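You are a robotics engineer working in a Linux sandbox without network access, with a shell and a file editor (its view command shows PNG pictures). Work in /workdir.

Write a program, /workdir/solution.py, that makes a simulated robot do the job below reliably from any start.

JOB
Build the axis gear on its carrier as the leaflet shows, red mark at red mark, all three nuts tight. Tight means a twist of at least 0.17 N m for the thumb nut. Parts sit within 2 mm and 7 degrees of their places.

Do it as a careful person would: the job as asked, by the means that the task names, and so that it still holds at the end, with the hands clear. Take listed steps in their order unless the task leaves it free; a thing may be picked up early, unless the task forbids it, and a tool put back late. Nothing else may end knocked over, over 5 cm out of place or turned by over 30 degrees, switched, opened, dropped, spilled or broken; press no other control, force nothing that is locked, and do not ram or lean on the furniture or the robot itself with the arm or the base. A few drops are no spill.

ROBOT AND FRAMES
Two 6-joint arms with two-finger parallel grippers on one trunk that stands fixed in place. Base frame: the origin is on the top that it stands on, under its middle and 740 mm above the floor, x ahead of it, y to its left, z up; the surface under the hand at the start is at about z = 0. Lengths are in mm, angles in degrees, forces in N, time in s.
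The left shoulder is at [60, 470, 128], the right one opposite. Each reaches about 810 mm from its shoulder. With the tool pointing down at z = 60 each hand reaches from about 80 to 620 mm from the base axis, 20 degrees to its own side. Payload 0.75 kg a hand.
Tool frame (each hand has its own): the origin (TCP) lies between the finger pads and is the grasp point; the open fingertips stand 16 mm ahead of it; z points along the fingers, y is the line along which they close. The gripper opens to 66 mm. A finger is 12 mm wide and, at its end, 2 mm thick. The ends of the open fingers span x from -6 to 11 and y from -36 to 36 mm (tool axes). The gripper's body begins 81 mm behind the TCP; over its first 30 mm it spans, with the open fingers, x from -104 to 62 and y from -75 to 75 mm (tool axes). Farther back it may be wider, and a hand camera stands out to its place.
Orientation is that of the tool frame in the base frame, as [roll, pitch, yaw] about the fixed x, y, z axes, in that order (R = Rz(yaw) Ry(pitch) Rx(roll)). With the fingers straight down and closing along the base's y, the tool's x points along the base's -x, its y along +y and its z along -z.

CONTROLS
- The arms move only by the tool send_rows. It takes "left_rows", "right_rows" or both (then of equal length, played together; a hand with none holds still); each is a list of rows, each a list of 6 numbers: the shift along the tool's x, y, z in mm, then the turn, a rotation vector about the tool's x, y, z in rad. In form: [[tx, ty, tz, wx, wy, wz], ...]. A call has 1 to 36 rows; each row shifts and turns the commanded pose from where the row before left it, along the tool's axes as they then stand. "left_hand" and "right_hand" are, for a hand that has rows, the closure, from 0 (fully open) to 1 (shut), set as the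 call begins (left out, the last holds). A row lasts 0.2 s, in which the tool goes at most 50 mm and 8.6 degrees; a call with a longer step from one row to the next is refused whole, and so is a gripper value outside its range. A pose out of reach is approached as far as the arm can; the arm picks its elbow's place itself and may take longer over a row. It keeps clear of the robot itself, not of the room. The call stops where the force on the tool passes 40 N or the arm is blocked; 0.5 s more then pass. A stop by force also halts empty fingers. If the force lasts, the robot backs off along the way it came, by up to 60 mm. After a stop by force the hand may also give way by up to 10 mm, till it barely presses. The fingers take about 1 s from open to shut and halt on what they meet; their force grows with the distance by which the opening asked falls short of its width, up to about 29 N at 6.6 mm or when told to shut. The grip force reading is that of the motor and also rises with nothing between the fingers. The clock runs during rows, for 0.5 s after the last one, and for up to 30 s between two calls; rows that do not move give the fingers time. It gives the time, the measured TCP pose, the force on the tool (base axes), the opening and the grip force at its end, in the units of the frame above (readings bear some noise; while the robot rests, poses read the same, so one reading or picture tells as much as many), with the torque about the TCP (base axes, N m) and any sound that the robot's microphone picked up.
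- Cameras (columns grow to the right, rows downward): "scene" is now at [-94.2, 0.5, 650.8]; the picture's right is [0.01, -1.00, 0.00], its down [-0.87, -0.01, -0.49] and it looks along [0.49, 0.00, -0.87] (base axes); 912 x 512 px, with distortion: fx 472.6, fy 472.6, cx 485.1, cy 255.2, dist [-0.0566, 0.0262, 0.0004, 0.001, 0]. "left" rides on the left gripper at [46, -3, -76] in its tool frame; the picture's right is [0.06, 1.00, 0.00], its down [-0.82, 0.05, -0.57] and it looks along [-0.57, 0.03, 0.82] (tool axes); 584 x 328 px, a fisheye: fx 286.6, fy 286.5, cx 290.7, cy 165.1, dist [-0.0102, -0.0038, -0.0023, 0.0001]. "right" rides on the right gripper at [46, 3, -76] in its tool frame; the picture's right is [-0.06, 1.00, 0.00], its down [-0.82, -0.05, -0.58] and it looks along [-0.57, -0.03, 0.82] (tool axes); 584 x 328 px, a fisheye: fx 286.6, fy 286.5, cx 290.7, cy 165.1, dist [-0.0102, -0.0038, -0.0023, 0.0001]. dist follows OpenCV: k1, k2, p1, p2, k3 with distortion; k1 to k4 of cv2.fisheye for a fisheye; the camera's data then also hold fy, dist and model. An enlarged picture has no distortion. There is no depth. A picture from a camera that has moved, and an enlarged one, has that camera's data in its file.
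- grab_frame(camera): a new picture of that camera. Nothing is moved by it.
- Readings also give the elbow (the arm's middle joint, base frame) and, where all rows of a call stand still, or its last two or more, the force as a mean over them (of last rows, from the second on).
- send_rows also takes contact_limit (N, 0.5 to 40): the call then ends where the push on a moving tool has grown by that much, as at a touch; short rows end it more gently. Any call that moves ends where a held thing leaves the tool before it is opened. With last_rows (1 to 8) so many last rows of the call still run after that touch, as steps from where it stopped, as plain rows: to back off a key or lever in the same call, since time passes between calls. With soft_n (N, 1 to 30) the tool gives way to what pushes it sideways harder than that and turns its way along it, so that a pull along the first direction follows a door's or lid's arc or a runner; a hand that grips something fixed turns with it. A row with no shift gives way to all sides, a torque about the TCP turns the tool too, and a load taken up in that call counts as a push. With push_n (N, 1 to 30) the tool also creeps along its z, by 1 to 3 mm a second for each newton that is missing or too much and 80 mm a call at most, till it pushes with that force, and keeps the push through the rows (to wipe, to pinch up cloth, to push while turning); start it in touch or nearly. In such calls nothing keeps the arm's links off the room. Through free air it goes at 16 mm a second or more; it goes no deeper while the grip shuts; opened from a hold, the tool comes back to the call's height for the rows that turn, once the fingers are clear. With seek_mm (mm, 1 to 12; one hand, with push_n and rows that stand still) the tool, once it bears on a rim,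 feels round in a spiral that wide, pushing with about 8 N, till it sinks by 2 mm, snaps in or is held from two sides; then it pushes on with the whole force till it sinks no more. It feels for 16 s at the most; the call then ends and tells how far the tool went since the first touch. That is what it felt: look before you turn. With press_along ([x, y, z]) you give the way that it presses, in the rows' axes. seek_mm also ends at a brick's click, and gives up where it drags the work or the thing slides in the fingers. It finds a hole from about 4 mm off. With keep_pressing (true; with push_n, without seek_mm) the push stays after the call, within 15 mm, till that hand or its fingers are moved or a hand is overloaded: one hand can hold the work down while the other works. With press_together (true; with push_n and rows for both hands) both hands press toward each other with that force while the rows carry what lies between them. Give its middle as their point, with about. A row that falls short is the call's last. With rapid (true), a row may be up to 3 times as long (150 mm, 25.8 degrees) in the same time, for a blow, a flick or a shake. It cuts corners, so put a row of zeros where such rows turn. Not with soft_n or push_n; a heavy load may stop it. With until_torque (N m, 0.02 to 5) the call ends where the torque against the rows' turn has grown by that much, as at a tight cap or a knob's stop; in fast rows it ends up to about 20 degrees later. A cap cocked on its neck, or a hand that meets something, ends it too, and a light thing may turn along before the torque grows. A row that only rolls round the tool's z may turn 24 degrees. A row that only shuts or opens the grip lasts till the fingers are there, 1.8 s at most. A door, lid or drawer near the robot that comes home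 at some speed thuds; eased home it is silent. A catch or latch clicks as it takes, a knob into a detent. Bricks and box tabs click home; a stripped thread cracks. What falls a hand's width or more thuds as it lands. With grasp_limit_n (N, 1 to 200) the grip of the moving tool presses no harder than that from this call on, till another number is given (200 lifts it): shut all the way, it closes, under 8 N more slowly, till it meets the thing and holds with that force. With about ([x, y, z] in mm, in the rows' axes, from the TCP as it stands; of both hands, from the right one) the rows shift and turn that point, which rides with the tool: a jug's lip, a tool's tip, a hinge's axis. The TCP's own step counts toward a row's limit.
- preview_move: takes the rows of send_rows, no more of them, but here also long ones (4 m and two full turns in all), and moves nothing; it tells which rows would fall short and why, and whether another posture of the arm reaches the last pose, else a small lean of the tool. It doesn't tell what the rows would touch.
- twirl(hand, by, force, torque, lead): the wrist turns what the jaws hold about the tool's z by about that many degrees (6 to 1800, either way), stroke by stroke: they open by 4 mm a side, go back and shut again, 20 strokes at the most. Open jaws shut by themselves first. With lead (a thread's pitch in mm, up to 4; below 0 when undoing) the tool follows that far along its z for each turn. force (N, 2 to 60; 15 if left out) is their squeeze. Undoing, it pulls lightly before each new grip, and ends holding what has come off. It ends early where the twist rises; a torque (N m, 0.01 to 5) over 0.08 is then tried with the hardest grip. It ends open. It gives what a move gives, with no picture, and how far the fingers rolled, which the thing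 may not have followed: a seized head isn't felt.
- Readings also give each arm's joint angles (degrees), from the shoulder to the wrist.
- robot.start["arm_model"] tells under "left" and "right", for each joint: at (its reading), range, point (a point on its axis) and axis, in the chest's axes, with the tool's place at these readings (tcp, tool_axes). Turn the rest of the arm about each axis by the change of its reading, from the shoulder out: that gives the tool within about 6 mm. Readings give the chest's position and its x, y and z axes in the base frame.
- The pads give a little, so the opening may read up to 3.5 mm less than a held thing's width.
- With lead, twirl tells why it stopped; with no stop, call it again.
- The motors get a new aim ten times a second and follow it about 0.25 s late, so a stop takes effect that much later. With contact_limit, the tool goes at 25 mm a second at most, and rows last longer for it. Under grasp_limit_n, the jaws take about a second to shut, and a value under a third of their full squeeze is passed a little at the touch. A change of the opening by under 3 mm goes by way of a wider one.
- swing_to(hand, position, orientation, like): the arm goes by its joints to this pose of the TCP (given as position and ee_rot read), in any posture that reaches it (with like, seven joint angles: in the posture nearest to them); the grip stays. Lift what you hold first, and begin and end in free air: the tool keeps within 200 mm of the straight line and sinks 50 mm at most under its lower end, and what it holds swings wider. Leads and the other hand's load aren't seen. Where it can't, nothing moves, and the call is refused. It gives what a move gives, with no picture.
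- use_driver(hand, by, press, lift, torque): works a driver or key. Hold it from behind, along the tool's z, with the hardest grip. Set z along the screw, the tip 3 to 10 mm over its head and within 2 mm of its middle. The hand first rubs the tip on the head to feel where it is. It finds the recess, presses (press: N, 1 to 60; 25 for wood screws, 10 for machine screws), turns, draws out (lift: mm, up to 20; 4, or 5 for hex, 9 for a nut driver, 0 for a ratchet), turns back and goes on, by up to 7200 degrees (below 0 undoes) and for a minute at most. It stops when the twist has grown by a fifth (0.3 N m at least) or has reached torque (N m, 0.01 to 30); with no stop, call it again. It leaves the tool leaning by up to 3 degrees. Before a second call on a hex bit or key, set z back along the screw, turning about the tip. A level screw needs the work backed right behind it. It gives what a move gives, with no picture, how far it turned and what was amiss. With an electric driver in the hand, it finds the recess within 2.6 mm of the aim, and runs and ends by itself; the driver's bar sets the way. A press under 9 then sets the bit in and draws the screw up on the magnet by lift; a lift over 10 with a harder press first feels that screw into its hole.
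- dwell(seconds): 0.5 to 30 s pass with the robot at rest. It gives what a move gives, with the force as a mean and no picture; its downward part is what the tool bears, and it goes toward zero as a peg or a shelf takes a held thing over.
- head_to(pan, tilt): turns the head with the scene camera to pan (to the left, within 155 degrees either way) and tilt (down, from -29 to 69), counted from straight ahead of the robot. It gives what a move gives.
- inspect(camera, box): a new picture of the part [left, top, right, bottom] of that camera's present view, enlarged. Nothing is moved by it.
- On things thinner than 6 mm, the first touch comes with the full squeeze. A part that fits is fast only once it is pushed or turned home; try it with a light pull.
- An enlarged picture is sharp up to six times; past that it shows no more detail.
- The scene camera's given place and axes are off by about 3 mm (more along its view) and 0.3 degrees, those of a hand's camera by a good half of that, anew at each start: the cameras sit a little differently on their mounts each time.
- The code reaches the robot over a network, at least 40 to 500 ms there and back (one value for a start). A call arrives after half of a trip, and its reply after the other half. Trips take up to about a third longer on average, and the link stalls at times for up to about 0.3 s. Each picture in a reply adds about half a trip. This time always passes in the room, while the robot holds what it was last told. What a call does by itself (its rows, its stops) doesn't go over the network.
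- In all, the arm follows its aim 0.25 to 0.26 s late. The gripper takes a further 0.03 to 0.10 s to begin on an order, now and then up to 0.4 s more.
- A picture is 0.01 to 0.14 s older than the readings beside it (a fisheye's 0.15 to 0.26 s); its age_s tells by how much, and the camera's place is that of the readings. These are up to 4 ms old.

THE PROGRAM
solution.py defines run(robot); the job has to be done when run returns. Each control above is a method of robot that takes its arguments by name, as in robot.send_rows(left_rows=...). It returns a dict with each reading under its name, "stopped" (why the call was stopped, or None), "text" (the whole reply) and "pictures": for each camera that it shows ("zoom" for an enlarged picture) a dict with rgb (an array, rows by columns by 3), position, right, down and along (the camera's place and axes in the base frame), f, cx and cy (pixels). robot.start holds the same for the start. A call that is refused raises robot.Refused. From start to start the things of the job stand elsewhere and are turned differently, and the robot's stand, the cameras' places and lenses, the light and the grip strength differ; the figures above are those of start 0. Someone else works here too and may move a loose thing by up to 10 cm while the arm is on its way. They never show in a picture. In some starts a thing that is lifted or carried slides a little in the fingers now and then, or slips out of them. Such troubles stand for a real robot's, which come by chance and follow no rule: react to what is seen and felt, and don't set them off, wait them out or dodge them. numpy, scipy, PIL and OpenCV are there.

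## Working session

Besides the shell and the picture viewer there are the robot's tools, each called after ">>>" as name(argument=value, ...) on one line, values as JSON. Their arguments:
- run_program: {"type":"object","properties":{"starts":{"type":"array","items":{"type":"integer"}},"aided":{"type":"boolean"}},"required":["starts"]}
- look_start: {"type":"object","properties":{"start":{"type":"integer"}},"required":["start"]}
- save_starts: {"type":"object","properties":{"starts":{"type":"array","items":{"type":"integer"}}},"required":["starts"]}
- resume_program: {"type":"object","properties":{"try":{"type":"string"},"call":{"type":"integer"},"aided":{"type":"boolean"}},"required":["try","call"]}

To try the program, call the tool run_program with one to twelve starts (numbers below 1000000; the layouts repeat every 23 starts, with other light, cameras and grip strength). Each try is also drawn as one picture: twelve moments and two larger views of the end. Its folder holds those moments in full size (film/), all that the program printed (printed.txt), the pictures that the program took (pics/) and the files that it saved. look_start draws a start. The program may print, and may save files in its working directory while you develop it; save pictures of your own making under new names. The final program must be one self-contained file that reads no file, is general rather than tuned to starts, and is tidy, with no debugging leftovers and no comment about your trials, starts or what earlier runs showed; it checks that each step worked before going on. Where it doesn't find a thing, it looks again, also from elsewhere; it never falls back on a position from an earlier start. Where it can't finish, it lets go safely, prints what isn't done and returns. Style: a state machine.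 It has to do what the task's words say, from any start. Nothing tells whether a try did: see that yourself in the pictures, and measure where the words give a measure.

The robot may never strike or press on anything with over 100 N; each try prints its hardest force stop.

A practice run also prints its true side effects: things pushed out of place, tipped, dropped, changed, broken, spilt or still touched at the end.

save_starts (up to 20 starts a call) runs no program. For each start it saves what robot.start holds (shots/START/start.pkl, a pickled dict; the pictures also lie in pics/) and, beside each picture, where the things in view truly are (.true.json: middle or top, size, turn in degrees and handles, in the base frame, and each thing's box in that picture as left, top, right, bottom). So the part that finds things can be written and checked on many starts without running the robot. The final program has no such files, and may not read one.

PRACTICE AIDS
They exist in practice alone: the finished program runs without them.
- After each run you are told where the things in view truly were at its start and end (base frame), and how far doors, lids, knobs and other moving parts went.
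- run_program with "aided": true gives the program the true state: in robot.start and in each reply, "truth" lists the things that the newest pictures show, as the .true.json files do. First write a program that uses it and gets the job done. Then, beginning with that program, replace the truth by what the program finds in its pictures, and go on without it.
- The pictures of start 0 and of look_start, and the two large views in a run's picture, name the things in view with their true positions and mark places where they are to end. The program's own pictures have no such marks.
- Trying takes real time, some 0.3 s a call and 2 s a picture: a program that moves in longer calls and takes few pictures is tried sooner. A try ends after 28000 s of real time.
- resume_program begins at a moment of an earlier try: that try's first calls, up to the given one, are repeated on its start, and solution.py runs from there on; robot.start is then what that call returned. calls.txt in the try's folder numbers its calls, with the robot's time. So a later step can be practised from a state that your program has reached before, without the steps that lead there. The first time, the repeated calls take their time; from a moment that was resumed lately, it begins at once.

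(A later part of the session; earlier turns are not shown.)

```bash
cd /workdir; cat src/d_pictures.py src/e_room.py
```

```text
# ---------------------------------------------------------------- pictures

EDGE = 3.0


class View:
    """A picture with its lens and the pose (T) that its camera is taken to have."""

    def __init__(self, picture):
        self.rgb = np.ascontiguousarray(picture['rgb'])
        self.size = np.array(self.rgb.shape[1::-1])
        self.focal = np.array([picture['f'], picture.get('fy', picture['f'])], float)
        self.centre = np.array([picture['cx'], picture['cy']], float)
        self.model, self.dist = picture.get('model'), picture.get('dist')
        axes = np.array([picture['right'], picture['down'], picture['along']], float).T
        self.T = frame(picture['position'], Rotation.from_matrix(axes).as_matrix())
        self.covered = np.zeros(self.rgb.shape[:2], np.uint8)

    @functools.lru_cache(5)
    def tone(self):
        return np.sqrt(self.rgb.astype(np.float32) + 6) * 16

    def project(self, points):
        p = carry(inv(self.T), points)
        if self.model == 'fisheye':
            r = np.maximum(norm(p[..., :2]), 1e-9)
            a = np.arctan2(r, p[..., 2])
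            xy = p[..., :2] * (a * np.polyval(np.r_[self.dist[::-1], 1], a * a) / r)[..., None]
        else:
            xy = p[..., :2] / np.maximum(p[..., 2:], 1e-3)
            if self.model is not None:
                k1, k2, p1, p2, k3 = self.dist
                x, y = xy[..., 0], xy[..., 1]
                r = x * x + y * y
                xy = np.stack([x * k + 2 * p1 * x * y + p2 * (r + 2 * x * x),
                               y * k + p1 * (r + 2 * y * y) + 2 * p2 * x * y], -1)
        return xy * self.focal + self.centre

    def cover(self, points):
        """Blanks the hull of these points out of the picture."""
        hull = cv2.convexHull(np.clip(self.project(points), -3000, 3000).astype(np.int32))
        cv2.fillConvexPoly(self.covered, hull, 255)

    def inside(self, pixels, margin=3):
        ok = ((pixels > margin) & (pixels < self.size - 1 - margin)).all(-1)
        ok &= self.sample(pixels, self.covered) == 0
        if self.model == 'fisheye':
            ok &= norm((pixels - self.centre) / self.focal) < 0.98
        return ok

    def box(self, place, radius, aspect=1.0):
        """The box to enlarge so as to see a ball of that radius."""
        half = np.clip(radius * self.focal[0] / norm(place - self.T[:3, 3]), 24, self.size[1] / 2) * np.array([aspect, 1])
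        middle = np.clip(self.project(np.asarray(place, float)), half, self.size - half)
        return [float(v) for v in np.r_[middle - half, middle + half]]

    @staticmethod
    def sample(pixels, image, blend=cv2.INTER_LINEAR):
        count = pixels.size // 2
        rows = np.zeros((count // 1024 + 1, 1024, 2), np.float32)
        rows.reshape(-1, 2)[:count] = pixels.reshape(-1, 2)
        out = cv2.remap(image, rows, None, blend, borderMode=cv2.BORDER_REPLICATE)
        return out.reshape(-1, *image.shape[2:])[:count].reshape(pixels.shape[:-1] + image.shape[2:])

    def visible_edges(self, bodies, T, others=(), anywhere=False):
        """Edge points and directions, in the frame T, of bodies (shape, pose in T) that nothing hides."""
        placed = [(shape, T @ pose) for shape, pose in bodies]
        eye = self.T[:3, 3]
        points, tangents = [], []
        for shape, pose in placed:
            p, t = shape.edges(carry(inv(pose), eye))
            points.append(carry(pose, p))
            tangents.append(t @ pose[:3, :3].T)
        points, tangents = np.vstack(points), np.vstack(tangents)
        keep = np.flatnonzero(self.inside(self.project(points)) | anywhere)
        for shape, pose in placed + list(others):
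            back = inv(pose)
            keep = keep[~shape.hides(carry(back, points[keep]), carry(back, eye))]
        return carry(inv(T), points[keep]), tangents[keep] @ T[:3, :3]

    def across(self, points, tangents):
        """Pixels of edge points and the picture's directions along and across them."""
        pixels = self.project(points)
        along = unit(self.project(points + 0.05 * tangents) - pixels)
        return pixels, along, along[..., ::-1] * [1, -1]

    def profiles(self, points, tangents, reach):
        """Edge strength on a line across each edge point, for whole pixels from -reach to reach."""
        pixels, along, normal = self.across(points, tangents)
        s = np.arange(-reach - 2, reach + 3)
        grid = (pixels[:, None, None] + normal[:, None, None] * s[:, None, None]
                + along[:, None, None] * np.array([-2, -1, 0, 1, 2])[:, None])
        line = self.sample(grid, self.tone()).mean(2)
        slope = (2 * (line[:, 3:-1] - line[:, 1:-3]) + line[:, 4:] - line[:, :-4]) / 8
        return pixels, normal, norm(slope)

    @functools.lru_cache(6)
    def grain(self, sigma):
        """For each pixel, how clearly an edge runs by and which way (as the doubled angle of its normal)."""
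        smooth = cv2.GaussianBlur(self.tone(), (0, 0), sigma)
        gx, gy = (cv2.Sobel(smooth, cv2.CV_32F, *order) * (max(1.0, sigma) / 8) for order in ((1, 0), (0, 1)))
        xx, yy, xy = (cv2.transform(a * b, np.ones((1, 3))) for a, b in ((gx, gx), (gy, gy), (gx, gy)))
        return cv2.GaussianBlur(np.dstack([xx - yy, 2 * xy]) / (xx + yy + EDGE ** 2)[..., None], (0, 0), sigma)


def spots(reach, cell):
    """Level shifts on a grid within the reach."""
    line = np.arange(-(reach // cell), reach // cell + 1) * cell
    shifts = np.stack(np.meshgrid(line, line, [0.0]), -1).reshape(-1, 3)
    return shifts[norm(shifts) <= reach]


def spun(T, yaws):
    """T turned about the upright by each of the yaws."""
    return [frame(T[:3, 3], turn(UP * yaw) @ T[:3, :3]) for yaw in yaws]


def sweep(view, bodies, poses, shifts, cell, others=(), count=1, apart=6.0):
    """The best of the poses, each tried at all the shifts, with their scores."""
    blur = cell * view.focal[0] / norm(poses[0][:3, 3] + shifts.mean(0) - view.T[:3, 3])
    field = view.grain(round(max(2.0, 1.2 * blur)) / 3)
    scores = np.zeros((len(poses), len(shifts)))
    for pose, score in zip(poses, scores):
        points, tangents = view.visible_edges(bodies, frame(shifts.mean(0)) @ pose, others, anywhere=True)
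        stride = len(points) // 160 + 1
        points, tangents = carry(pose, points[::stride]), tangents[::stride] @ pose[:3, :3].T
        for first in range(0, len(shifts) * (len(points) > 0), 250):
            pixels, _, normal = view.across(points + shifts[first:first + 250, None], tangents)
            a, b = np.moveaxis(view.sample(pixels, field), -1, 0)
            x, y = np.moveaxis(normal, -1, 0)
            score[first:first + 250] = ((a * (x * x - y * y) + b * 2 * x * y) * view.inside(pixels)).mean(1)
    best, found = scores.max(0), []
    while len(found) < count and best.max() > 0:
        k = best.argmax()
        found.append((best[k], frame(shifts[k]) @ poses[scores[:, k].argmax()]))
        best[norm(shifts - shifts[k]) < apart] = 0
    return found


def nearest_edges(strength, width):
    """For each profile the offset and the clearness of its best peak near the middle."""
    reach = strength.shape[1] // 2
    a, b, c = strength[:, :-2], strength[:, 1:-1], strength[:, 2:]
    s = np.arange(1 - reach, reach)
    clear = b * b / (b * b + EDGE ** 2) * ((b >= a) & (b > c))
    best = (clear * b ** 0.3 * np.exp(-0.5 * (s / width[:, None]) ** 2)).argmax(1)
    k = np.arange(len(best))
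    a, b, c = a[k, best], b[k, best], c[k, best]
    return s[best] + np.clip(0.5 * (a - c) / np.minimum(a - 2 * b + c, -1e-6), -0.5, 0.5), clear[k, best]


class Fit:
    """The pose T of some bodies that lays their edges on those of the views."""

    def __init__(self, views, bodies, start, spread, others=(), widths=(2.0, 1.0, 0.5, 0.25), prior=None):
        T, prior = start, start if prior is None else prior
        hold = np.diag(1 / np.maximum(np.asarray(spread, float), 1e-3) ** 2)
        self.T, self.share, self.count, self.info = T, 0.0, 0, hold
        for width in widths:
            seen = [(view, *view.visible_edges(bodies, T, others)) for view in views]
            seen = [item for item in seen if len(item[1]) > 3]
            if not seen:
                return
            for _ in range(3):
                J, r, clear, tolerance = map(np.concatenate, zip(*(self.match(*item, T, width) for item in seen)))
                step, offset = np.zeros(6), step_between(prior, T)
                for _ in range(4):
                    agree = clear / (1 + ((r - J @ step) / tolerance) ** 2) ** 2
                    w = agree / (2 * tolerance) ** 2
                    self.info = J.T @ (J * w[:, None]) + hold
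                    step = np.linalg.solve(self.info, J.T @ (w * r) - hold @ offset)
                T = nudge(T, step)
        self.T, self.share, self.count = T, float(agree.mean()), len(agree)

    @staticmethod
    def match(view, points, tangents, T, width):
        world = carry(T, points)
        scale = view.focal[0] / norm(world - view.T[:3, 3])
        width = np.maximum(width * scale, 1.0)
        pixels, normal, strength = view.profiles(world, tangents @ T[:3, :3].T, int(2 * width.max()) + 2)
        offset, clear = nearest_edges(strength, width)
        J = np.stack([((view.project(carry(nudge(T, d), points)) - pixels) * normal).sum(1) / 0.01
                      for d in np.eye(6) * 0.01], 1)
        return J, offset, clear, width * 0.8


def best_fit(view, kind, poses, shifts, spread, others):
    """The best fit of a part, begun from the first of the poses, which is the likeliest, and from those that a sweep finds."""
    spread = np.array(spread) * [1, 1, 1, 1, 1, bool(kind.period)]
    starts = poses[:1] + [T for _, T in sweep(view, kind.body, poses, shifts, 1, others, count=3, apart=3)]
    fits = [Fit([view], kind.body, T, spread, others, (1.5, 0.7, 0.3, 0.2)) for T in starts]
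    return max(fits, key=lambda fit: fit.share - norm(step_between(poses[0], fit.T).reshape(2, 3)) @ [0.007, 0.004])
# ---------------------------------------------------------------- the table and what stands on it

HUES = {'wood': (0, 0), 'grey': (-0.18, 0.27), 'gold': (0.09, -0.74), 'blue': (-0.61, 0.84),
        'red': (0.93, 0.15), 'green': (-1.05, -0.24)}
COLOUR_BITS = {colour: 1 << k for k, colour in enumerate([*HUES, 'black'])}
SHOULDERS = {'left': np.array([60.0, 470.0, 128.0]), 'right': np.array([60.0, -470.0, 128.0])}
OWN_POSTS = np.array([[x, y, radius, top] for x, y, _ in SHOULDERS.values() for radius, top in ((112, 13), (73, 175))]
                     + [[0, 0, 56, 12], [0, 0, 46, 92], [0, 0, 24, 700]])
TRAY_HOLES_Z = 4.0


def level(points, z=0.0):
    return np.c_[points[:, :2], np.full(len(points), z)]


def upright(T, z=None):
    """T stood straight, at the height z if that is given."""
    return frame([T[0, 3], T[1, 3], T[2, 3] if z is None else z], yaw=yaw_of(T))


def colours_of(view, wood):
    """For each pixel, a bit for each colour that it may show, judged against the wood. Dull steel and shiny black overlap."""
    shade = np.log((cv2.GaussianBlur(view.rgb.astype(np.float32), (0, 0), 1.0) + 4) / np.float32(wood + 4))
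    hue, light = shade[..., [0, 2]] - shade[..., 1:2], shade[..., 1]
    nearest = np.argmin([norm(hue - np.float32(known)) for known in HUES.values()], 0)
    masks = {colour: nearest == k for k, colour in enumerate(HUES)}
    masks['black'], masks['grey'] = masks['grey'] & (light < -0.45), masks['grey'] & (light > -0.9)
    return sum(mask * np.uint8(COLOUR_BITS[colour]) for colour, mask in masks.items())


def coloured(view, colour, points):
    """Whether each point shows that colour."""
    pixels = view.project(points)
    return (view.sample(pixels, view.colours, cv2.INTER_NEAREST) & COLOUR_BITS[colour] > 0) & view.inside(pixels)


def turned_to_mark(views, T):
    """The ring's pose turned by whole holes so that its red mark lies at -x, and how plain the mark is."""
    marks = np.array([heading(180 + a) * 65 + UP * 25 for a in np.arange(-2.5, 2.6, 0.5)])
    poses = [nudge(T, [0, 0, 0, 0, 0, k * RING.period]) for k in range(7)]
    redness = np.zeros(7)
    for view in views:
        pixels = view.project(np.array([carry(pose, marks) for pose in poses]))
        rgb = view.sample(pixels, view.rgb).astype(float) + 4
        red = np.log(rgb[..., 0] * rgb[..., 2] / rgb[..., 1] ** 2)
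        redness = np.maximum(redness, ((red - np.median(red)) * view.inside(pixels)).max(1))
    return poses[redness.argmax()], np.diff(np.sort(redness))[-1]


class Thing:
    """A thing of a kind at its pose T."""

    def __init__(self, kind, T, score=1.0):
        self.kind, self.T, self.score = kind, T, score

    @property
    def place(self):
        return self.T[:3, 3]

    @property
    def middle(self):
        return carry(self.T, UP * self.kind.height / 2)

    @property
    def hull(self):
        return carry(self.T, self.kind.shape.points)

    @property
    def posts(self):
        if self.kind is LEAFLET:
            points = carry(self.T, level(grid(148.5, 207.5, 20) + [148.5, 0]))
            return np.c_[points[:, :2], np.full(len(points), 10.0), points[:, 2] + 10]
        own = self.kind.shape.posts
        tops = carry(self.T, own[:, [0, 1, 3]])
        return np.c_[tops[:, :2], own[:, 2], tops[:, 2]]

    def matches(self, other):
        return other.kind is self.kind and norm(other.place - self.place) < 5

    def clashes(self, other):
        a, b = self.posts, other.posts
        return (norm(a[:, None, :2] - b[:, :2]) < a[:, 2:3] + b[:, 2] - 4).any()


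class Room:
    """What is known of the table: the base, the fixed things, the loose parts and those built in.

    Mirages are parts that a close look did not bear out; mishaps are the arms and grips that have just failed.
    """

    def __init__(self):
        self.base = self.camera_error = None
        self.fixtures, self.loose, self.built = [], [], []
        self.strangers, self.sides = np.zeros((0, 4)), {}
        self.mirages, self.mishaps = [], []

    @property
    def things(self):
        return [self.base] + self.fixtures + self.loose + self.built

    def posts(self, without=None):
        return np.vstack([OWN_POSTS, self.strangers] + [thing.posts for thing in self.things if thing is not without])

    def floor(self, kind, place):
        """The height at which a part rests at that place."""
        trays = [thing for thing in self.fixtures if thing.kind is TRAY]
        on_tray = any((np.abs(carry(inv(tray.T), place)[:2]) < [63, 108]).all() for tray in trays)
        return on_tray * (TRAY_HOLES_Z if kind in (PIN, SLEEVE, NUT) else TRAY.height)

    @contextlib.contextmanager
    def moved(self, part, thing):
        """The room as it would be with that thing in the part's stead."""
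        loose = self.loose
        self.loose = [thing if other is part else other for other in loose]
        yield
        self.loose = loose

    def on_base(self, thing):
        return (np.abs(carry(inv(self.base.T), thing.place)[:2]) < 80).all()

    def screens(self, place, reach, without=None):
        """The bodies near a place, which may hide what is looked for there."""
        return [(thing.kind.shape, thing.T) for thing in self.things
                if thing is not without and norm(thing.place[:2] - place[:2]) < reach + thing.kind.radius]

    def assembly(self):
        """The base with the parts built in, as bodies in its frame."""
        return BASE.body + [(thing.kind.shape, inv(self.base.T) @ thing.T) for thing in self.built]


class Survey:
    """Finds the things on the table in a whole picture of the scene camera and enlarged tiles of it."""
    TILES = [np.array([x, y, 15.0]) for x in (120, 300, 510) for y in (-400, -135, 135, 400)]
    TABLE = level(grid(345, 600, 1.5) + [315, 0])

    def __init__(self, room, whole, tiles):
        self.room, self.whole, self.tiles = room, whole, tiles
        self.wood = np.median(whole.sample(whole.project(level(grid(200, 400, 15) + [300, 0])), whole.rgb), 0)
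        for view in [whole] + tiles:
            view.colours = colours_of(view, self.wood)
        if room.base is None:
            self.find_base()
        for view in [whole] + tiles:
            view.T = inv(room.camera_error) @ view.T
        self.find_sides()
        self.find_fixtures()
        self.shares = self.share_out()

    def find_base(self):
        """Finds the base, and by it how far the camera's given pose is off."""
        found = sweep(self.whole, BASE.body, spun(frame([290, 0, 0]), range(-18, 19, 6)), spots(240, 4), 4, count=3, apart=30)
        spread = [5, 5, 4, 0.3, 0.3, 5]
        for _, start in found:
            rough = Fit([self.whole], BASE.body, start, spread, widths=(4, 2, 1))
            fit = Fit(self.tiles, BASE.body, rough.T, spread, widths=(4, 2, 1, 0.5))
            if fit.share > 0.3:
                self.room.base = Thing(BASE, upright(fit.T, 0))
                self.room.camera_error = fit.T @ inv(self.room.base.T)
                return
        raise Trouble('the base is not to be seen')

    def find_fixtures(self):
        self.room.fixtures = []
        beside = frame(self.room.base.place + [0, -240, 0])
        for score, T in sweep(self.whole, TRAY.body, spun(beside, range(-24, 25, 3)), spots(120, 4), 4):
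            fit = Fit(self.tiles, TRAY.body, T, [5, 5, 0.3, 0.1, 0.1, 5], widths=(4, 2, 1))
            if fit.share > 0.3:
                self.room.fixtures.append(Thing(TRAY, upright(fit.T, 0), fit.share))
        leaning = frame([520, 0, 2], turn([0, -63, 0]))
        for score, T in sweep(self.whole, LEAFLET.body, spun(leaning, range(-24, 25, 3)), level(grid(110, 280, 7)), 7):
            fit = Fit([self.whole], LEAFLET.body, T, [3, 9, 9, 4, 2, 2], widths=(8, 4, 2))
            self.room.fixtures.append(Thing(LEAFLET, fit.T, score))

    def find_sides(self):
        """How far the table reaches to either side; a wall may stand there."""
        rows = np.array([[[x, y, 0.0] for y in range(0, 1000, 5)] for x in range(300, 601, 30)])
        for side, sign in (('left', 1), ('right', -1)):
            wood = coloured(self.whole, 'wood', rows * [1, sign, 1])
            stretch = cv2.erode(wood.astype(np.uint8), np.ones((1, 7), np.uint8))
            self.room.sides[side] = np.median((stretch * rows[..., 1]).max(1)) + 15

    def share_out(self):
        """For each tile the places on the open table that it shows best."""
        room, places = self.room, self.TABLE
        free = (norm(places - room.base.place) > 80) & (places[:, 1] < room.sides['left']) & (places[:, 1] > -room.sides['right'])
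        for thing in room.fixtures:
            if thing.kind is LEAFLET:
                self.whole.cover(thing.hull)
        free &= self.whole.inside(self.whole.project(places))
        off_middle = np.array([np.abs(view.project(places + UP * 15) / view.size - 0.5).max(1) for view in self.tiles])
        return [places[free & (off_middle.min(0) < 0.5) & (off_middle.argmin(0) == k)] for k in range(len(self.tiles))]

    def candidates(self, kind):
        """Everything that looks like a part of this kind."""
        found = []
        cell = 3 if kind.radius > 15 else 1.5
        yaws = np.arange(0, kind.period, min(30.0, (200 if kind.radius > 30 else 300) / kind.radius)) if kind.period else [0]
        for view, places in zip(self.tiles, self.shares):
            places = places[::1 if cell < 2 else 3]
            places = places[coloured(view, kind.colour, places + kind.face[0])]
            places = places[coloured(view, kind.colour, places[:, None] + kind.face[::2]).mean(1) > 0.55]
            if len(places):
                for score, T in sweep(view, kind.body, spun(frame(), yaws), places, cell, count=8, apart=kind.radius * 1.5):
                    if score > 0.2:
                        found += self.closer(view, kind, upright(T, self.room.floor(kind, T[:3, 3])), yaws)
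        return found

    def closer(self, view, kind, T, yaws):
        near = sweep(view, kind.body, spun(T, [0] if kind.radius > 30 else yaws), spots(6 + round(T[2, 3] / 2), 1), 1)
        if not near or near[0][0] < 0.3:
            return []
        views = [tile for tile in self.tiles if tile.inside(tile.project(carry(T, kind.face))).any()]
        fit = Fit(views, kind.body, near[0][1], [3, 3, 0.3, 0.1, 0.1, 8 if kind.period else 0.01], widths=(1.5, 0.7))
        T = upright(fit.T, T[2, 3])
        score = max((score for tile in views for score, _ in sweep(tile, kind.body, [T], spots(0, 1), 1)), default=0)
        face = np.max([coloured(tile, kind.colour, carry(T, kind.face)) for tile in views], 0)
        if score < 0.45 or face.mean() < 0.5:
            return []
        return [Thing(kind, turned_to_mark(views, T)[0] if kind is RING else T, score)]

    def find_parts(self, wanted):
        """The loose parts: as many of each sort as are wanted, the plainest first."""
        room = self.room
        kinds = [kind for kind in [*dict.fromkeys(wanted), *FALLEN] if kind.part in wanted]
        found = [thing for kind in kinds for thing in self.candidates(kind)]
        for thing in found:
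            thing.score -= 0.05 * (thing.kind in FALLEN) + 0.12 * sum(map(thing.matches, room.mirages))
        room.loose = [thing for thing in room.loose if room.on_base(thing)]
        for thing in sorted(found, key=lambda thing: -thing.score):
            taken = [other for other in room.loose if other.kind.part is thing.kind.part]
            if len(taken) < wanted.count(thing.kind.part) and thing.score > 0.3 and not any(map(thing.clashes, room.loose)):
                room.loose.append(thing)
        return found

    def find_strangers(self):
        """Posts for whatever else is not wood, as tall as the picture allows."""
        view = self.whole
        for thing in self.room.things:
            view.cover(np.vstack([thing.hull + shift for shift in spots(7, 7)]))
        for x, y, radius, top in OWN_POSTS:
            view.cover(np.vstack([level(circle(radius + 12, (x, y)), z) for z in (0, min(top, 175))]))
        places = level(grid(290, 600, 9) + [330, 0])
        heights = np.arange(0, 91, 6)
        pixels = view.project(places[:, None] + heights[:, None] * UP)
        solid = ~coloured(view, 'wood', places[:, None] + heights[:, None] * UP) & view.inside(pixels)
        tops = np.cumprod(solid, 1).sum(1) * 6.0
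        self.room.strangers = np.c_[places[:, :2], np.full(len(places), 7.0), tops][tops > 6]
```

```bash
cd /workdir; cat src/f_arm.py src/g_plan.py
```

```text
# ---------------------------------------------------------------- arms

UPPER_ARM, FOREARM, HAND_LENGTH = float(np.hypot(300, 60)), 300.0, 200.0
KINK = bearing([300, 60])
JOINT_RANGE = np.array([[-170, -98, 24, -60, 15, -166], [170, 66, 170, 60, 120, 166]], float)
JAW = 66.0
DOWNWARD = np.diag([-1.0, 1.0, -1.0])
STILL = [0.0] * 6
PIVOT = np.array([4.0, 0.0, 0.0])
RUN_UP = np.array([0.85, 1.0, 1.0, -1.3, 1.2, 1.6])
SAG = np.array([[0, 0, 0], [0.03, -0.9, 0], [-0.75, 0.35, 0], [0, 0, 0.2], [0.2, -0.4, 0], [0, 0, 0]])
DRAG = np.array([0.22, 0.35, 0.48, 0.15, 0.2, 0.3])
DOUBT = 1.5


# Cross-sections of a finger: z, x from and to, and y from and to (outward from its pad).
FINGER = np.array([[15.5, -0.5, 9.7, 0, 2], [0, -5.5, 12, 0, 8], [-20, -13, 17, 1.5, 17], [-43, -22, 23, 4, 24],
                   [-55, -26, 28, 6, 27], [-72, -26, 28, 6, 27]])


def finger_section(z, side, opening, margin=0.0):
    """Corners, in the tool frame, of a finger's cross-section."""
    x0, x1, y0, y1 = (np.interp(-z, -FINGER[:, 0], FINGER[:, k]) + margin * (-1) ** k for k in (1, 2, 3, 4))
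    return np.array([[x, side * (opening / 2 + y), z] for x, y in ((x0, y0), (x1, y0), (x1, y1), (x0, y1))])


def tool_pose(place, yaw=0.0, lean=0.0):
    """Fingers down, the camera looking along yaw; lean swings the fingertips that way."""
    return frame(place, turn([0, 0, yaw]) @ turn([0, -lean, 0]) @ DOWNWARD)


def raised(T, height):
    return frame(T[:3, 3] + UP * height, T[:3, :3])


def lag(q, way):
    """How far the command must lie beyond joints q that arrive briskly from the given side."""
    reach = UPPER_ARM * np.sin(np.radians(q[1] + KINK)) + FOREARM * np.sin(np.radians(q[1] + q[2]))
    return SAG @ [1, reach / 500, q[3] / 30] + DRAG * way


class Arm:
    """One arm. Joint vectors are in the motors' readings; poses are true ones unless called read."""
    ERROR_SPREAD = np.array([0.7, 0.7, 0.7, 3, 3, 3, 6, 6, 4, 2, 2, 2, 0.25, 0.25, 0.25])

    def __init__(self, robot, side):
        self.robot, self.side = robot, side
        self.sign = 1 if side == 'right' else -1
        self.shoulder = SHOULDERS[side]
        self.errors = np.zeros(15)
        self.sightings = []
        self.take(robot.start)
        self.lens = robot.start['pictures'][side]
        self.mount = inv(self.read) @ View(self.lens).T
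        self.closure, self.wall, self.habit = 0.0, np.inf, np.zeros(6)
        self.forget()
        self.lose_track()

    # kinematics

    def forward(self, q):
        s = self.sign
        base = turn([0, 0, s * q[0]])
        fore = base @ turn([0, q[1] + q[2], 0])
        hand = fore @ turn([0, 0, s * q[3]]) @ turn([0, q[4], 0]) @ turn([0, 0, s * q[5]])
        elbow = self.shoulder + base @ turn([0, q[1] + KINK, 0])[:, 2] * UPPER_ARM
        return frame(elbow + fore[:, 2] * FOREARM + hand[:, 2] * HAND_LENGTH, hand)

    def backward(self, T):
        """Joints of the elbow-up posture at T, or None."""
        wrist = T[:3, 3] - HAND_LENGTH * T[:3, 2] - self.shoulder
        cosine = (wrist @ wrist - UPPER_ARM ** 2 - FOREARM ** 2) / (2 * UPPER_ARM * FOREARM)
        if abs(cosine) > 1:
            return None
        bend = np.arccos(cosine)
        upper = bearing([wrist[2], norm(wrist[:2])]) - bearing([UPPER_ARM + FOREARM * cosine, FOREARM * np.sin(bend)])
        q = [bearing(wrist), upper - KINK, np.degrees(bend) + KINK]
        hand = (turn([0, 0, q[0]]) @ turn([0, q[1] + q[2], 0])).T @ T[:3, :3]
        q += [bearing(hand[:, 2]), np.degrees(np.arccos(hand[2, 2])), bearing([-hand[2, 0], hand[2, 1]])]
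        return np.array(q) * [self.sign, 1, 1, self.sign, 1, self.sign]

    def pose_at(self, q, errors=None):
        errors = self.errors if errors is None else errors
        return frame(errors[6:9]) @ self.forward(q + errors[:6])

    def camera_at(self, q, errors=None):
        errors = self.errors if errors is None else errors
        return nudge(self.pose_at(q, errors) @ self.mount, errors[9:])

    def joints_for(self, T, roll=None):
        """Joints that bring the tool to T (or to its place and axis, with this roll); None if out of range."""
        q = self.backward(frame(-self.errors[6:9]) @ T)
        if q is None:
            return None
        q -= self.errors[:6]
        q[5] = wrap(q[5]) if roll is None else roll
        return q if self.allows(q) else None

    def allows(self, q):
        """Whether the joints are in range and the elbow keeps off the wall at this arm's side."""
        elbow = abs(self.shoulder[1]) - UPPER_ARM * np.sin(np.radians(q[1] + KINK)) * np.sin(np.radians(q[0]))
        return elbow < self.wall - 55 and ((q >= JOINT_RANGE[0]) & (q <= JOINT_RANGE[1])).all()

    @property
    def pose(self):
        return self.pose_at(self.q)

    # readings

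    def take(self, reply):
        side = self.side
        self.reply, self.width = reply, reply[side + '_grip_width']
        self.push, self.twist = reply[side + '_contact_force'][2], reply[side + '_torque'][2]
        axes = Rotation.from_euler('xyz', reply[side + '_ee_rot'], degrees=True).as_matrix()
        self.read = frame(reply[side + '_position'], axes)
        q = np.delete(reply[side + '_joint angles'], 2)
        T = self.forward(q)
        J = np.stack([step_between(T, self.forward(q + d)) / 0.01 for d in np.eye(6) * 0.01], 1)
        self.q = q + np.linalg.solve(J.T @ J + np.eye(6), J.T @ step_between(T, self.read))

    def look(self, place, radius):
        """A picture of the hand camera once the arm is at rest, enlarged to a ball of that radius."""
        self.take(self.robot.dwell(seconds=0.5))
        lens = View(self.lens)
        lens.T = self.camera_at(self.q)
        view = View(self.robot.inspect(camera=self.side, box=lens.box(place, radius))['pictures']['zoom'])
        view.q, view.offset = self.q, inv(self.forward(self.q) @ self.mount) @ view.T
        view.T = self.camera_at(view.q) @ view.offset
        for side in (-1, 1):
            for levels in ((16.5, 0), (0, -20), (-20, -43), (-43, -55, -62)):
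                view.cover(carry(self.pose, np.vstack([finger_section(z, side, self.width, 0.8) for z in levels])))
        return view

    def calibrate(self, view, seen, base):
        """Improves the arm's errors by a view that shows the base, whose pose is known, at the pose seen."""
        self.sightings.append((view.q, view.offset @ inv(view.T) @ seen))

        def misfit(errors):
            steps = [step_between(base, self.camera_at(q, errors) @ T) for q, T in self.sightings[-24:]]
            return np.r_[np.ravel(steps / np.array([0.5, 0.5, 0.7, 0.2, 0.2, 0.2])), errors / self.ERROR_SPREAD]
        self.errors = least_squares(misfit, self.errors, loss='soft_l1', f_scale=2.0, max_nfev=12).x

    # moves

    def solve(self, T, roll=None):
        q = self.joints_for(T, roll)
        if q is None:
            raise Trouble('a pose is out of reach')
        return q

    def line(self, start, goal, stride):
        """Joint vectors along the straight line from one to another, with a shorter first and last step."""
        A, B = self.pose_at(start), self.pose_at(goal)
        swing = max(norm(step_between(A, B)[3:]), np.abs(goal - start)[[0, 5]].max())
        steps = max(norm(B[:3, 3] - A[:3, 3]) / stride, swing / min(stride / 2.5, 18))
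        shares = np.r_[0.5, np.ones(int(steps)), 0.5] if steps > 0.6 else np.ones(1)
        path = []
        for k in np.cumsum(shares)[:-1] / shares.sum():
            z = unit(A[:3, 2] * (1 - k) + B[:3, 2] * k)
            y = unit(np.cross(z, [1, 0, 0]))
            T = frame(A[:3, 3] * (1 - k) + B[:3, 3] * k, np.c_[np.cross(y, z), y, z])
            between = start * (1 - k) + goal * k
            q = self.joints_for(T, between[5])
            path.append(between if q is None else q)
        return path + [goal]

    def path(self, poses, stride, start=None):
        """Joint vectors through the poses in straight lines, with a pause at each corner."""
        path = [self.aim if start is None else start]
        for q in map(self.solve, poses):
            if np.abs(q - path[-1]).max() > 0.01:
                path += path[1:][-1:] + self.line(path[-1], q, stride)
        return path[1:] or path

    def swoop(self, goal, rise, stride, beyond=0.0):
        """A path from rise above the goal down through it, on which each joint always arrives from the same side."""
        heights = np.linspace(rise, -beyond, max(3, int((rise + beyond) / stride) + 1) + 1)
        down, bottom = np.array([self.solve(raised(goal, height)) for height in heights]), self.solve(goal)
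        idle = np.abs(bottom - down[0]) < 0.6
        down[:, idle] = bottom[idle]
        here = self.pose_at(self.aim)
        short = goal[2, 3] + rise - here[2, 3]
        up = self.path([raised(here, short)], 25.0) if short > 3 else []
        return up + [down[0] - idle * RUN_UP * k for k in (1, 1, 0.67, 0.33)] + list(down)

    @property
    def roll(self):
        """The wrist's aim, counted clockwise from above."""
        return self.sign * self.aim[5]

    def orbit(self, places, rolls):
        """A path on which the upright hand has the middle of its pads at these places, with these rolls."""
        centred = [self.solve(tool_pose(place), self.sign * roll) for place, roll in zip(places, rolls)]
        return [self.solve(self.pose_at(q) @ frame(-PIVOT), q[5]) for q in centred]

    def stroke(self, roll, sink, stride):
        """A path that rolls the hand about its pads up to that roll, sinking meanwhile."""
        shares = np.linspace(0, 1, int(abs(roll - self.roll) / stride) + 2)[1:]
        start = carry(self.pose_at(self.aim), PIVOT)
        return self.orbit(start - np.outer(shares, UP * sink), self.roll + shares * (roll - self.roll))

    def hop(self, place, roll):
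        """A path that rolls the hand back through the air; its pads always come down on the place in the same way."""
        shares = np.linspace(0, 1, max(4, int(abs(roll + 92 - self.roll) / 23) + 1) + 1)[1:]
        start, back = carry(self.pose_at(self.aim), PIVOT), np.array([3, 2, 1, 0])
        rising = start + np.outer(np.minimum(1, shares * len(shares) / 3.5), place + UP * 12 - start)
        return self.orbit([*rising, *(place + np.outer(back, UP * 3.3))],
                          [*(self.roll + shares * (roll + 92 - self.roll)), *(roll + 23 * back)])

    def rows(self, path, dragging):
        """Rows that lead the joints along the path, each commanded ahead by its lag."""
        rows = []
        for q in path:
            self.way = np.where(np.abs(q - self.aim) > 0.04, np.sign(q - self.aim), self.way) * dragging
            self.aim = q
            goal = self.forward(q + lag(q, self.way) + self.trim)
            step = step_between(self.command, goal)
            for left in range(int(max(norm(step[:3]) / 120, norm(step[3:]) / 24)) + 1, 0, -1):
                step = step_between(self.command, goal) / left
                rows.append([*map(float, step[:3]), *map(float, np.radians(step[3:]))])
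                self.command = nudge(self.command, step)
        return rows

    def open_to(self, opening):
        """Sets the opening that the next call begins with."""
        self.closure = float(np.clip(1 - opening / JAW, 0, 1))

    def play(self, rows, **options):
        """Plays the rows. Tells whether nothing stopped them."""
        for first in range(0, len(rows), 36):
            orders = {self.side + '_rows': rows[first:first + 36], self.side + '_hand': self.closure}
            self.take(self.robot.send_rows(**orders, **options))
            if self.reply['stopped'] or 'out of reach' in self.reply['text']:
                self.lose_track()
                return False
        return True

    def follow(self, path, dragging=True, **options):
        self.parked = False
        rows = self.rows(path, dragging)
        long = any(norm(np.array(row[:3])) > 49 or norm(np.array(row[3:])) > 0.147 for row in rows)
        return self.play(rows, rapid=bool(long), **options)

    def go(self, path, dragging=True):
        if not self.follow(path, dragging):
            raise Trouble(f'the {self.side} arm was stopped: {self.reply["stopped"]}')

    def grip(self, opening):
        self.open_to(opening)
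        self.play([STILL])

    def lose_track(self):
        """Guesses the command from where the arm stands, after a call that left it unknown."""
        self.way, self.on_track, self.parked = np.zeros(6), False, False
        self.aim = np.clip(self.q, JOINT_RANGE[0] + 1, JOINT_RANGE[1] - 1)
        self.command = self.forward(self.q + lag(self.q, self.way) + self.trim)

    def regain_track(self):
        """Makes the command known again by naming a pose outright. The hand must be in free air."""
        T = self.forward(self.aim + lag(self.aim, self.way) + self.trim)
        angles = Rotation.from_matrix(T[:3, :3]).as_euler('xyz', degrees=True)
        self.take(self.robot.swing_to(hand=self.side, position=T[:3, 3].tolist(), orientation=angles.tolist(),
                                      like=np.insert(self.aim, 2, 0).tolist()))
        self.command, self.on_track = T, True

    def miss(self, point):
        """How far a point of the tool has come to rest from its aim."""
        return carry(self.pose, point) - carry(self.pose_at(self.aim), point)

    def forget(self, doubt=DOUBT):
        """Drops the trim, which holds for one place only; doubt is how far the next miss counts against its scatter."""
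        self.trim, self.doubt = self.habit, doubt

    def mend(self):
        """Takes what the joints fell short of their aim into the next command, and a share of it into all later ones."""
        short, gain = self.aim - self.q, self.doubt / (self.doubt + 1)
        if self.doubt == DOUBT:
            self.habit = self.habit + 0.3 * np.clip(short, -1, 1)
        self.trim, self.doubt = self.trim + gain * short, gain + 0.15
# ---------------------------------------------------------------- grips and ways

TIP = FINGER[0, 0]
PAD = np.array([4.5, 0, TIP - 5])
CRUISE = 64.0
PALM = np.vstack([level(grid(28, 73, 15) + [-2, 0], -69), level(grid(10, 22, 12) + [52, 0], -65),
                  level(grid(35, 45, 18) + [-69, 0], -81), level(resample(rectangle(90, 76) + [-15, 0], 20)[0], -105)]
                 + [level(circle(55, count=16), z) for z in (-150, -200, -240)])


@functools.lru_cache(None)
def hand_points(opening):
    """Points on the outside of the hand, in the tool frame."""
    sections = [finger_section(z, side, opening) for z in (TIP, 10, 4, -3, -10, -18, -27, -36, -46, -57) for side in (-1, 1)]
    return np.vstack([PALM] + sections + [level(resample(section[:, :2], 7, 4)[0], section[0, 2]) for section in sections])


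def clearance(points, posts, far=30.0):
    """The least distance of the points from the posts."""
    low, high = points.min(0) - far, points.max(0) + far
    posts = posts[((posts[:, :2] + posts[:, 2:3] > low[:2]) & (posts[:, :2] - posts[:, 2:3] < high[:2])).all(1)
                  & (posts[:, 3] > low[2])]
    points = points[points[:, 2] < posts[:, 3].max(initial=-far) + far]
    beside = norm(points[:, None, :2] - posts[:, :2]) - posts[:, 2]
    above = points[:, 2:] - posts[:, 3]
    return np.where((beside > 0) & (above > 0), np.hypot(beside, above), np.maximum(beside, above)).min(initial=far)


class Grip:
    """A way to hold a part: the tool's pose T in the part's frame, with the fingertips depth below its top."""

    def __init__(self, kind, width, opening, depth, point=MIDDLE, yaw=0, lean=0, pad=4.5):
        self.width, self.opening, self.lean, self.depth = width, opening, lean, depth
        T = tool_pose(MIDDLE, yaw, lean)
        tips = carry(T, finger_section(TIP, 1, 0))[:, 2].min()
        self.T = frame(np.r_[(point - carry(T, [pad, 0, TIP - depth / 2]))[:2], kind.height - depth - tips], T[:3, :3])


LEANS = (0, -10, 10, -20, 20, -30, 30)
STEEP_LEANS = (-25, -33, -41, 42, 50)
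GRIPS = {
    RING: [Grip(RING, 5, 14, 9.5, heading(a) * 65, a + side, lean)
           for a in range(0, 360, 20) for side in (-90, 90) for lean in LEANS[:5]],
    SLEEVE: [Grip(SLEEVE, 13.9, 25, 14, lean=lean, pad=4) for lean in LEANS],
    PIN: [Grip(PIN, 11.9, 23, 15, lean=lean, pad=4) for lean in LEANS],
    COVER: [Grip(COVER, 22, 34, 12, yaw=yaw, lean=lean) for yaw in range(0, 120, 20) for lean in LEANS],
    NUT: [Grip(NUT, 21.8, 33, 10, lean=lean, pad=4) for lean in LEANS],
    **{cam: [Grip(cam, 25.6, 37, 7.5, yaw=yaw, lean=lean) for yaw in range(0, 360, 30) for lean in LEANS]
       for cam in (GOLD_CAM, BLACK_CAM)},
    **{disc: [Grip(disc, 31, 42, 7.5, heading(0) * 14, yaw, lean) for yaw in (0, 180) for lean in LEANS[:5]]
       for disc in (BLUE_DISC, RED_DISC)},
    **{kind: [Grip(kind, width, width + 13, depth, heading(0) * along, 180 * (lean > 0), lean) for lean in STEEP_LEANS]
       + [Grip(kind, width, width + 13, depth, heading(0) * along, yaw, lean) for yaw in (0, 180) for lean in LEANS[:5]]
       for kind, width, depth, along in ((LYING_SLEEVE, 13.9, 12, 6), (LYING_PIN, 11.9, 10.5, 9), (LYING_NUT, 21.8, 18, 8))},
    INVERTED_NUT: [Grip(INVERTED_NUT, 13.9, 30, 13, lean=lean) for lean in STEEP_LEANS + LEANS[:3]]}

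# Heights over the base of a part's underside: where it first meets something, and where it is let go.
ENTRY = {RING: BOSS_Z, GOLD_CAM: SHAFT_Z, BLACK_CAM: SHAFT_Z, BLUE_DISC: BOSS_Z + 10, RED_DISC: BOSS_Z + 20,
         SLEEVE: STUD_Z, PIN: BOSS_Z + 20, COVER: STUD_Z, NUT: STUD_Z}
LET_GO = {RING: SEAT_Z, GOLD_CAM: 59, BLACK_CAM: 59, BLUE_DISC: BOSS_Z, RED_DISC: BOSS_Z + 10,
          SLEEVE: BOSS_Z + 5, PIN: SEAT_Z + 6, COVER: COVER_Z, NUT: STUD_Z - 4}


def turns(kind):
    """The turns about its axis that leave a part the same."""
    return [frame(yaw=a) for a in np.arange(0, 360, 360 if kind is RING else kind.period or 15)]


def awkwardness(arm, T, opening, posts, top, wanted):
    """What speaks against bringing the tool down to T from the height top: infinite if it cannot be done."""
    if abs(T[2, 1]) > 0.2 or T[2, 2] > -0.3:
        return np.inf
    q, above = arm.joints_for(T), arm.joints_for(raised(T, max(top - T[2, 3], 40)))
    if q is None or above is None or abs(q[5]) > 158:
        return np.inf
    room = min(clearance(carry(T, hand_points(opening)), posts), carry(T, PALM)[:, 2].min() - 4)
    if room < 1:
        return np.inf
    return 16 * max(0, 1 - room / wanted) ** 2 + (max(0, 55 - above[2]) / 15) ** 2 + (q[3] / 25) ** 2 + (q[5] / 200) ** 2


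class Plan:
    """One carry of a part: by which arm and grip, with which turn of it, and to which pose.

    A relay ends on the table, where the part is then the thing rest.
    """

    def __init__(self, arm, part, grip, taking, goal, cost, rest=None):
        self.arm, self.part, self.grip, self.taking = arm, part, grip, taking
        self.goal, self.cost, self.rest = goal, cost, rest


def cheapest(plans):
    return min((plan for plan in plans if plan and plan.cost < np.inf), key=lambda plan: plan.cost, default=None)


def best_pose(arm, grip, poses, opening, posts, top, wanted):
    """The least awkward of the part's poses for that grip, with its cost."""
    return min(((awkwardness(arm, T @ grip.T, opening, posts, top, wanted), T) for T in poses), key=lambda option: option[0])


def pickups(room, arms, part):
    """Every arm and grip that can take the part, with the cost and the turn, the cheapest first."""
    posts, found = room.posts(part), []
    poses = [part.T @ turned for turned in turns(part.kind)]
    for arm in arms:
        for grip in GRIPS[part.kind]:
            cost, T = best_pose(arm, grip, poses, grip.opening, posts, part.place[2] + 70, 8)
            if cost < np.inf:
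                cost += (grip.lean / 20) ** 2 + 4 * room.mishaps.count((arm, grip))
                found.append((cost, arm, grip, inv(part.T) @ T))
    return sorted(found, key=lambda way: way[0])


def plan_fitting(room, part, seat, ways):
    """The best carry of the part straight to its seat, or None."""
    kind, posts, plans = part.kind, room.posts(part), []
    poses = [raised(seat, LET_GO[kind] - seat[2, 3]) @ turned for turned in turns(kind)]
    for cost, arm, grip, taking in ways:
        if not (kind is NUT and grip.lean):
            more, T = best_pose(arm, grip, poses, grip.width + 5, posts, 105 + grip.T[2, 3], 5)
            reach = norm(seat[:2, 3] - arm.shoulder[:2])
            more += (grip.lean / 15) ** 2 + (reach / 400) ** 2 + (kind is NUT) * (max(0, reach - 530) / 8) ** 2
            plans.append(Plan(arm, part, grip, taking, raised(T, seat[2, 3] - T[2, 3]), cost + more))
    return cheapest(plans)


def plan_relay(room, arms, part, seat, ways, state):
    """The best carry of the part to a free spot, where it rests in that state and the work can go on; or None."""
    kind, posts = part.kind, room.posts(part)
    fitter = min(arms, key=lambda arm: norm(seat[:3, 3] - arm.shoulder))
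    places = level(grid(150, 330, 20) + [270, 0])
    free = np.array([(norm(posts[:, :2] - place[:2]) - posts[:, 2]).min() for place in places]) - state.radius
    rolls = turns(kind) if state is kind else turns(kind.part)
    plans = []
    for cost, arm, grip, taking in ways[:6]:
        strain = sum((np.maximum(norm(places - other.shoulder) - 430, 0) / 60) ** 2 for other in (arm, fitter))
        merit = strain + (np.maximum(45 - free, 0) / 12) ** 2 + np.where(free < 12, np.inf, 0)
        for _ in range(8 if kind in FALLEN else 3):
            k = merit.argmin()
            outward = bearing(places[k] - arm.shoulder)
            for yaw in range(0, 360 if state is RING else int(state.period), 45) or [0]:
                rest = Thing(state, frame(places[k], yaw=outward + yaw))
                poses = [rest.T @ (turned if state is kind else state.pose @ turned @ inv(kind.pose)) for turned in rolls]
                more, T = best_pose(arm, grip, poses, grip.opening, posts, 70, 8)
                more += merit[k] + (state in FALLEN) * (wrap(yaw) / 40) ** 2
                plans.append(Plan(arm, part, grip, taking, T, cost + more, rest))
            merit[norm(places - places[k]) < 50] = np.inf
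    done = []
    for plan in sorted((plan for plan in plans if plan.cost < np.inf), key=lambda plan: plan.cost)[:12]:
        with room.moved(part, plan.rest):
            onward = plan_carry(room, arms, plan.rest, seat, detour=state is not kind)
        if onward:
            plan.cost += 4 + onward.cost
            done.append(plan)
        if len(done) == (1 if state in FALLEN else 3):
            break
    return cheapest(done)


def plan_carry(room, arms, part, seat, detour=True):
    """The best next carry of the part, or None. A detour only brings it to a handier place."""
    kind, ways = part.kind, pickups(room, arms, part)
    if kind in FALLEN:
        plan = plan_relay(room, arms, part, seat, [way for way in ways if way[2].lean in STEEP_LEANS], kind.righted)
    else:
        plan = plan_fitting(room, part, seat, ways)
    if detour and (plan is None or (plan.cost > 14 and kind not in FALLEN)):
        return cheapest([plan, plan_relay(room, arms, part, seat, ways, kind)])
    return plan


def reachable_height(arm, T, height):
    """T raised to that height, or as near to it as the arm reaches."""
    for rise in np.arange(height - T[2, 3], 0, -10):
        if arm.joints_for(raised(T, rise)) is not None:
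            return raised(T, rise)
    return T


def clear_of_pole(T):
    return frame(unit(T[:3, 3] * [1, 1, 0]) * max(0, 160 - norm(T[:2, 3]))) @ T


def route(arm, start, goal, points, posts):
    """Poses that lead the hand, whose outside the points are, up, across and down to the goal."""
    best = (2.0, None)
    hub = tool_pose([290, -170 * arm.sign, 0], 50 * arm.sign)
    floors = [max(T[2, 3], T[2, 3] + CRUISE - carry(T, points)[:, 2].min()) for T in (start, goal)]
    rises = sorted(((a, b) for a in (0, 25, 50, 90, 140) for b in (0, 25, 50, 90, 140)), key=sum)
    for vias in ([], [hub]):
        for rise in rises:
            first, last = (reachable_height(arm, T, floor + more) for T, floor, more in zip((start, goal), floors, rise))
            poses = [first, clear_of_pole(first), *(raised(T, max(floors) + max(rise)) for T in vias), clear_of_pole(last), last]
            corners = [arm.joints_for(T) for T in poses]
            if any(q is None for q in corners):
                continue
            room = 14.0
            for q in (q for a, b in zip(corners, corners[1:]) for q in arm.line(a, b, 25.0)):
                room = min(room, clearance(carry(arm.pose_at(q), points), posts, 14.0) * arm.allows(q))
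                if room < best[0] + 1:
                    break
            else:
                best = room, poses + [goal]
                if room >= 13:
                    return best[1]
    if best[1] is None:
        raise Trouble('no free way leads there')
    return best[1]


def free_rise(T, points, posts, least):
    """How far above T the hand is free to sway."""
    low = posts[posts[:, 3] < 150]
    return next(rise for rise in np.arange(least, least + 300, 4) if clearance(carry(raised(T, rise), points), low, 9.0) > 8)
```

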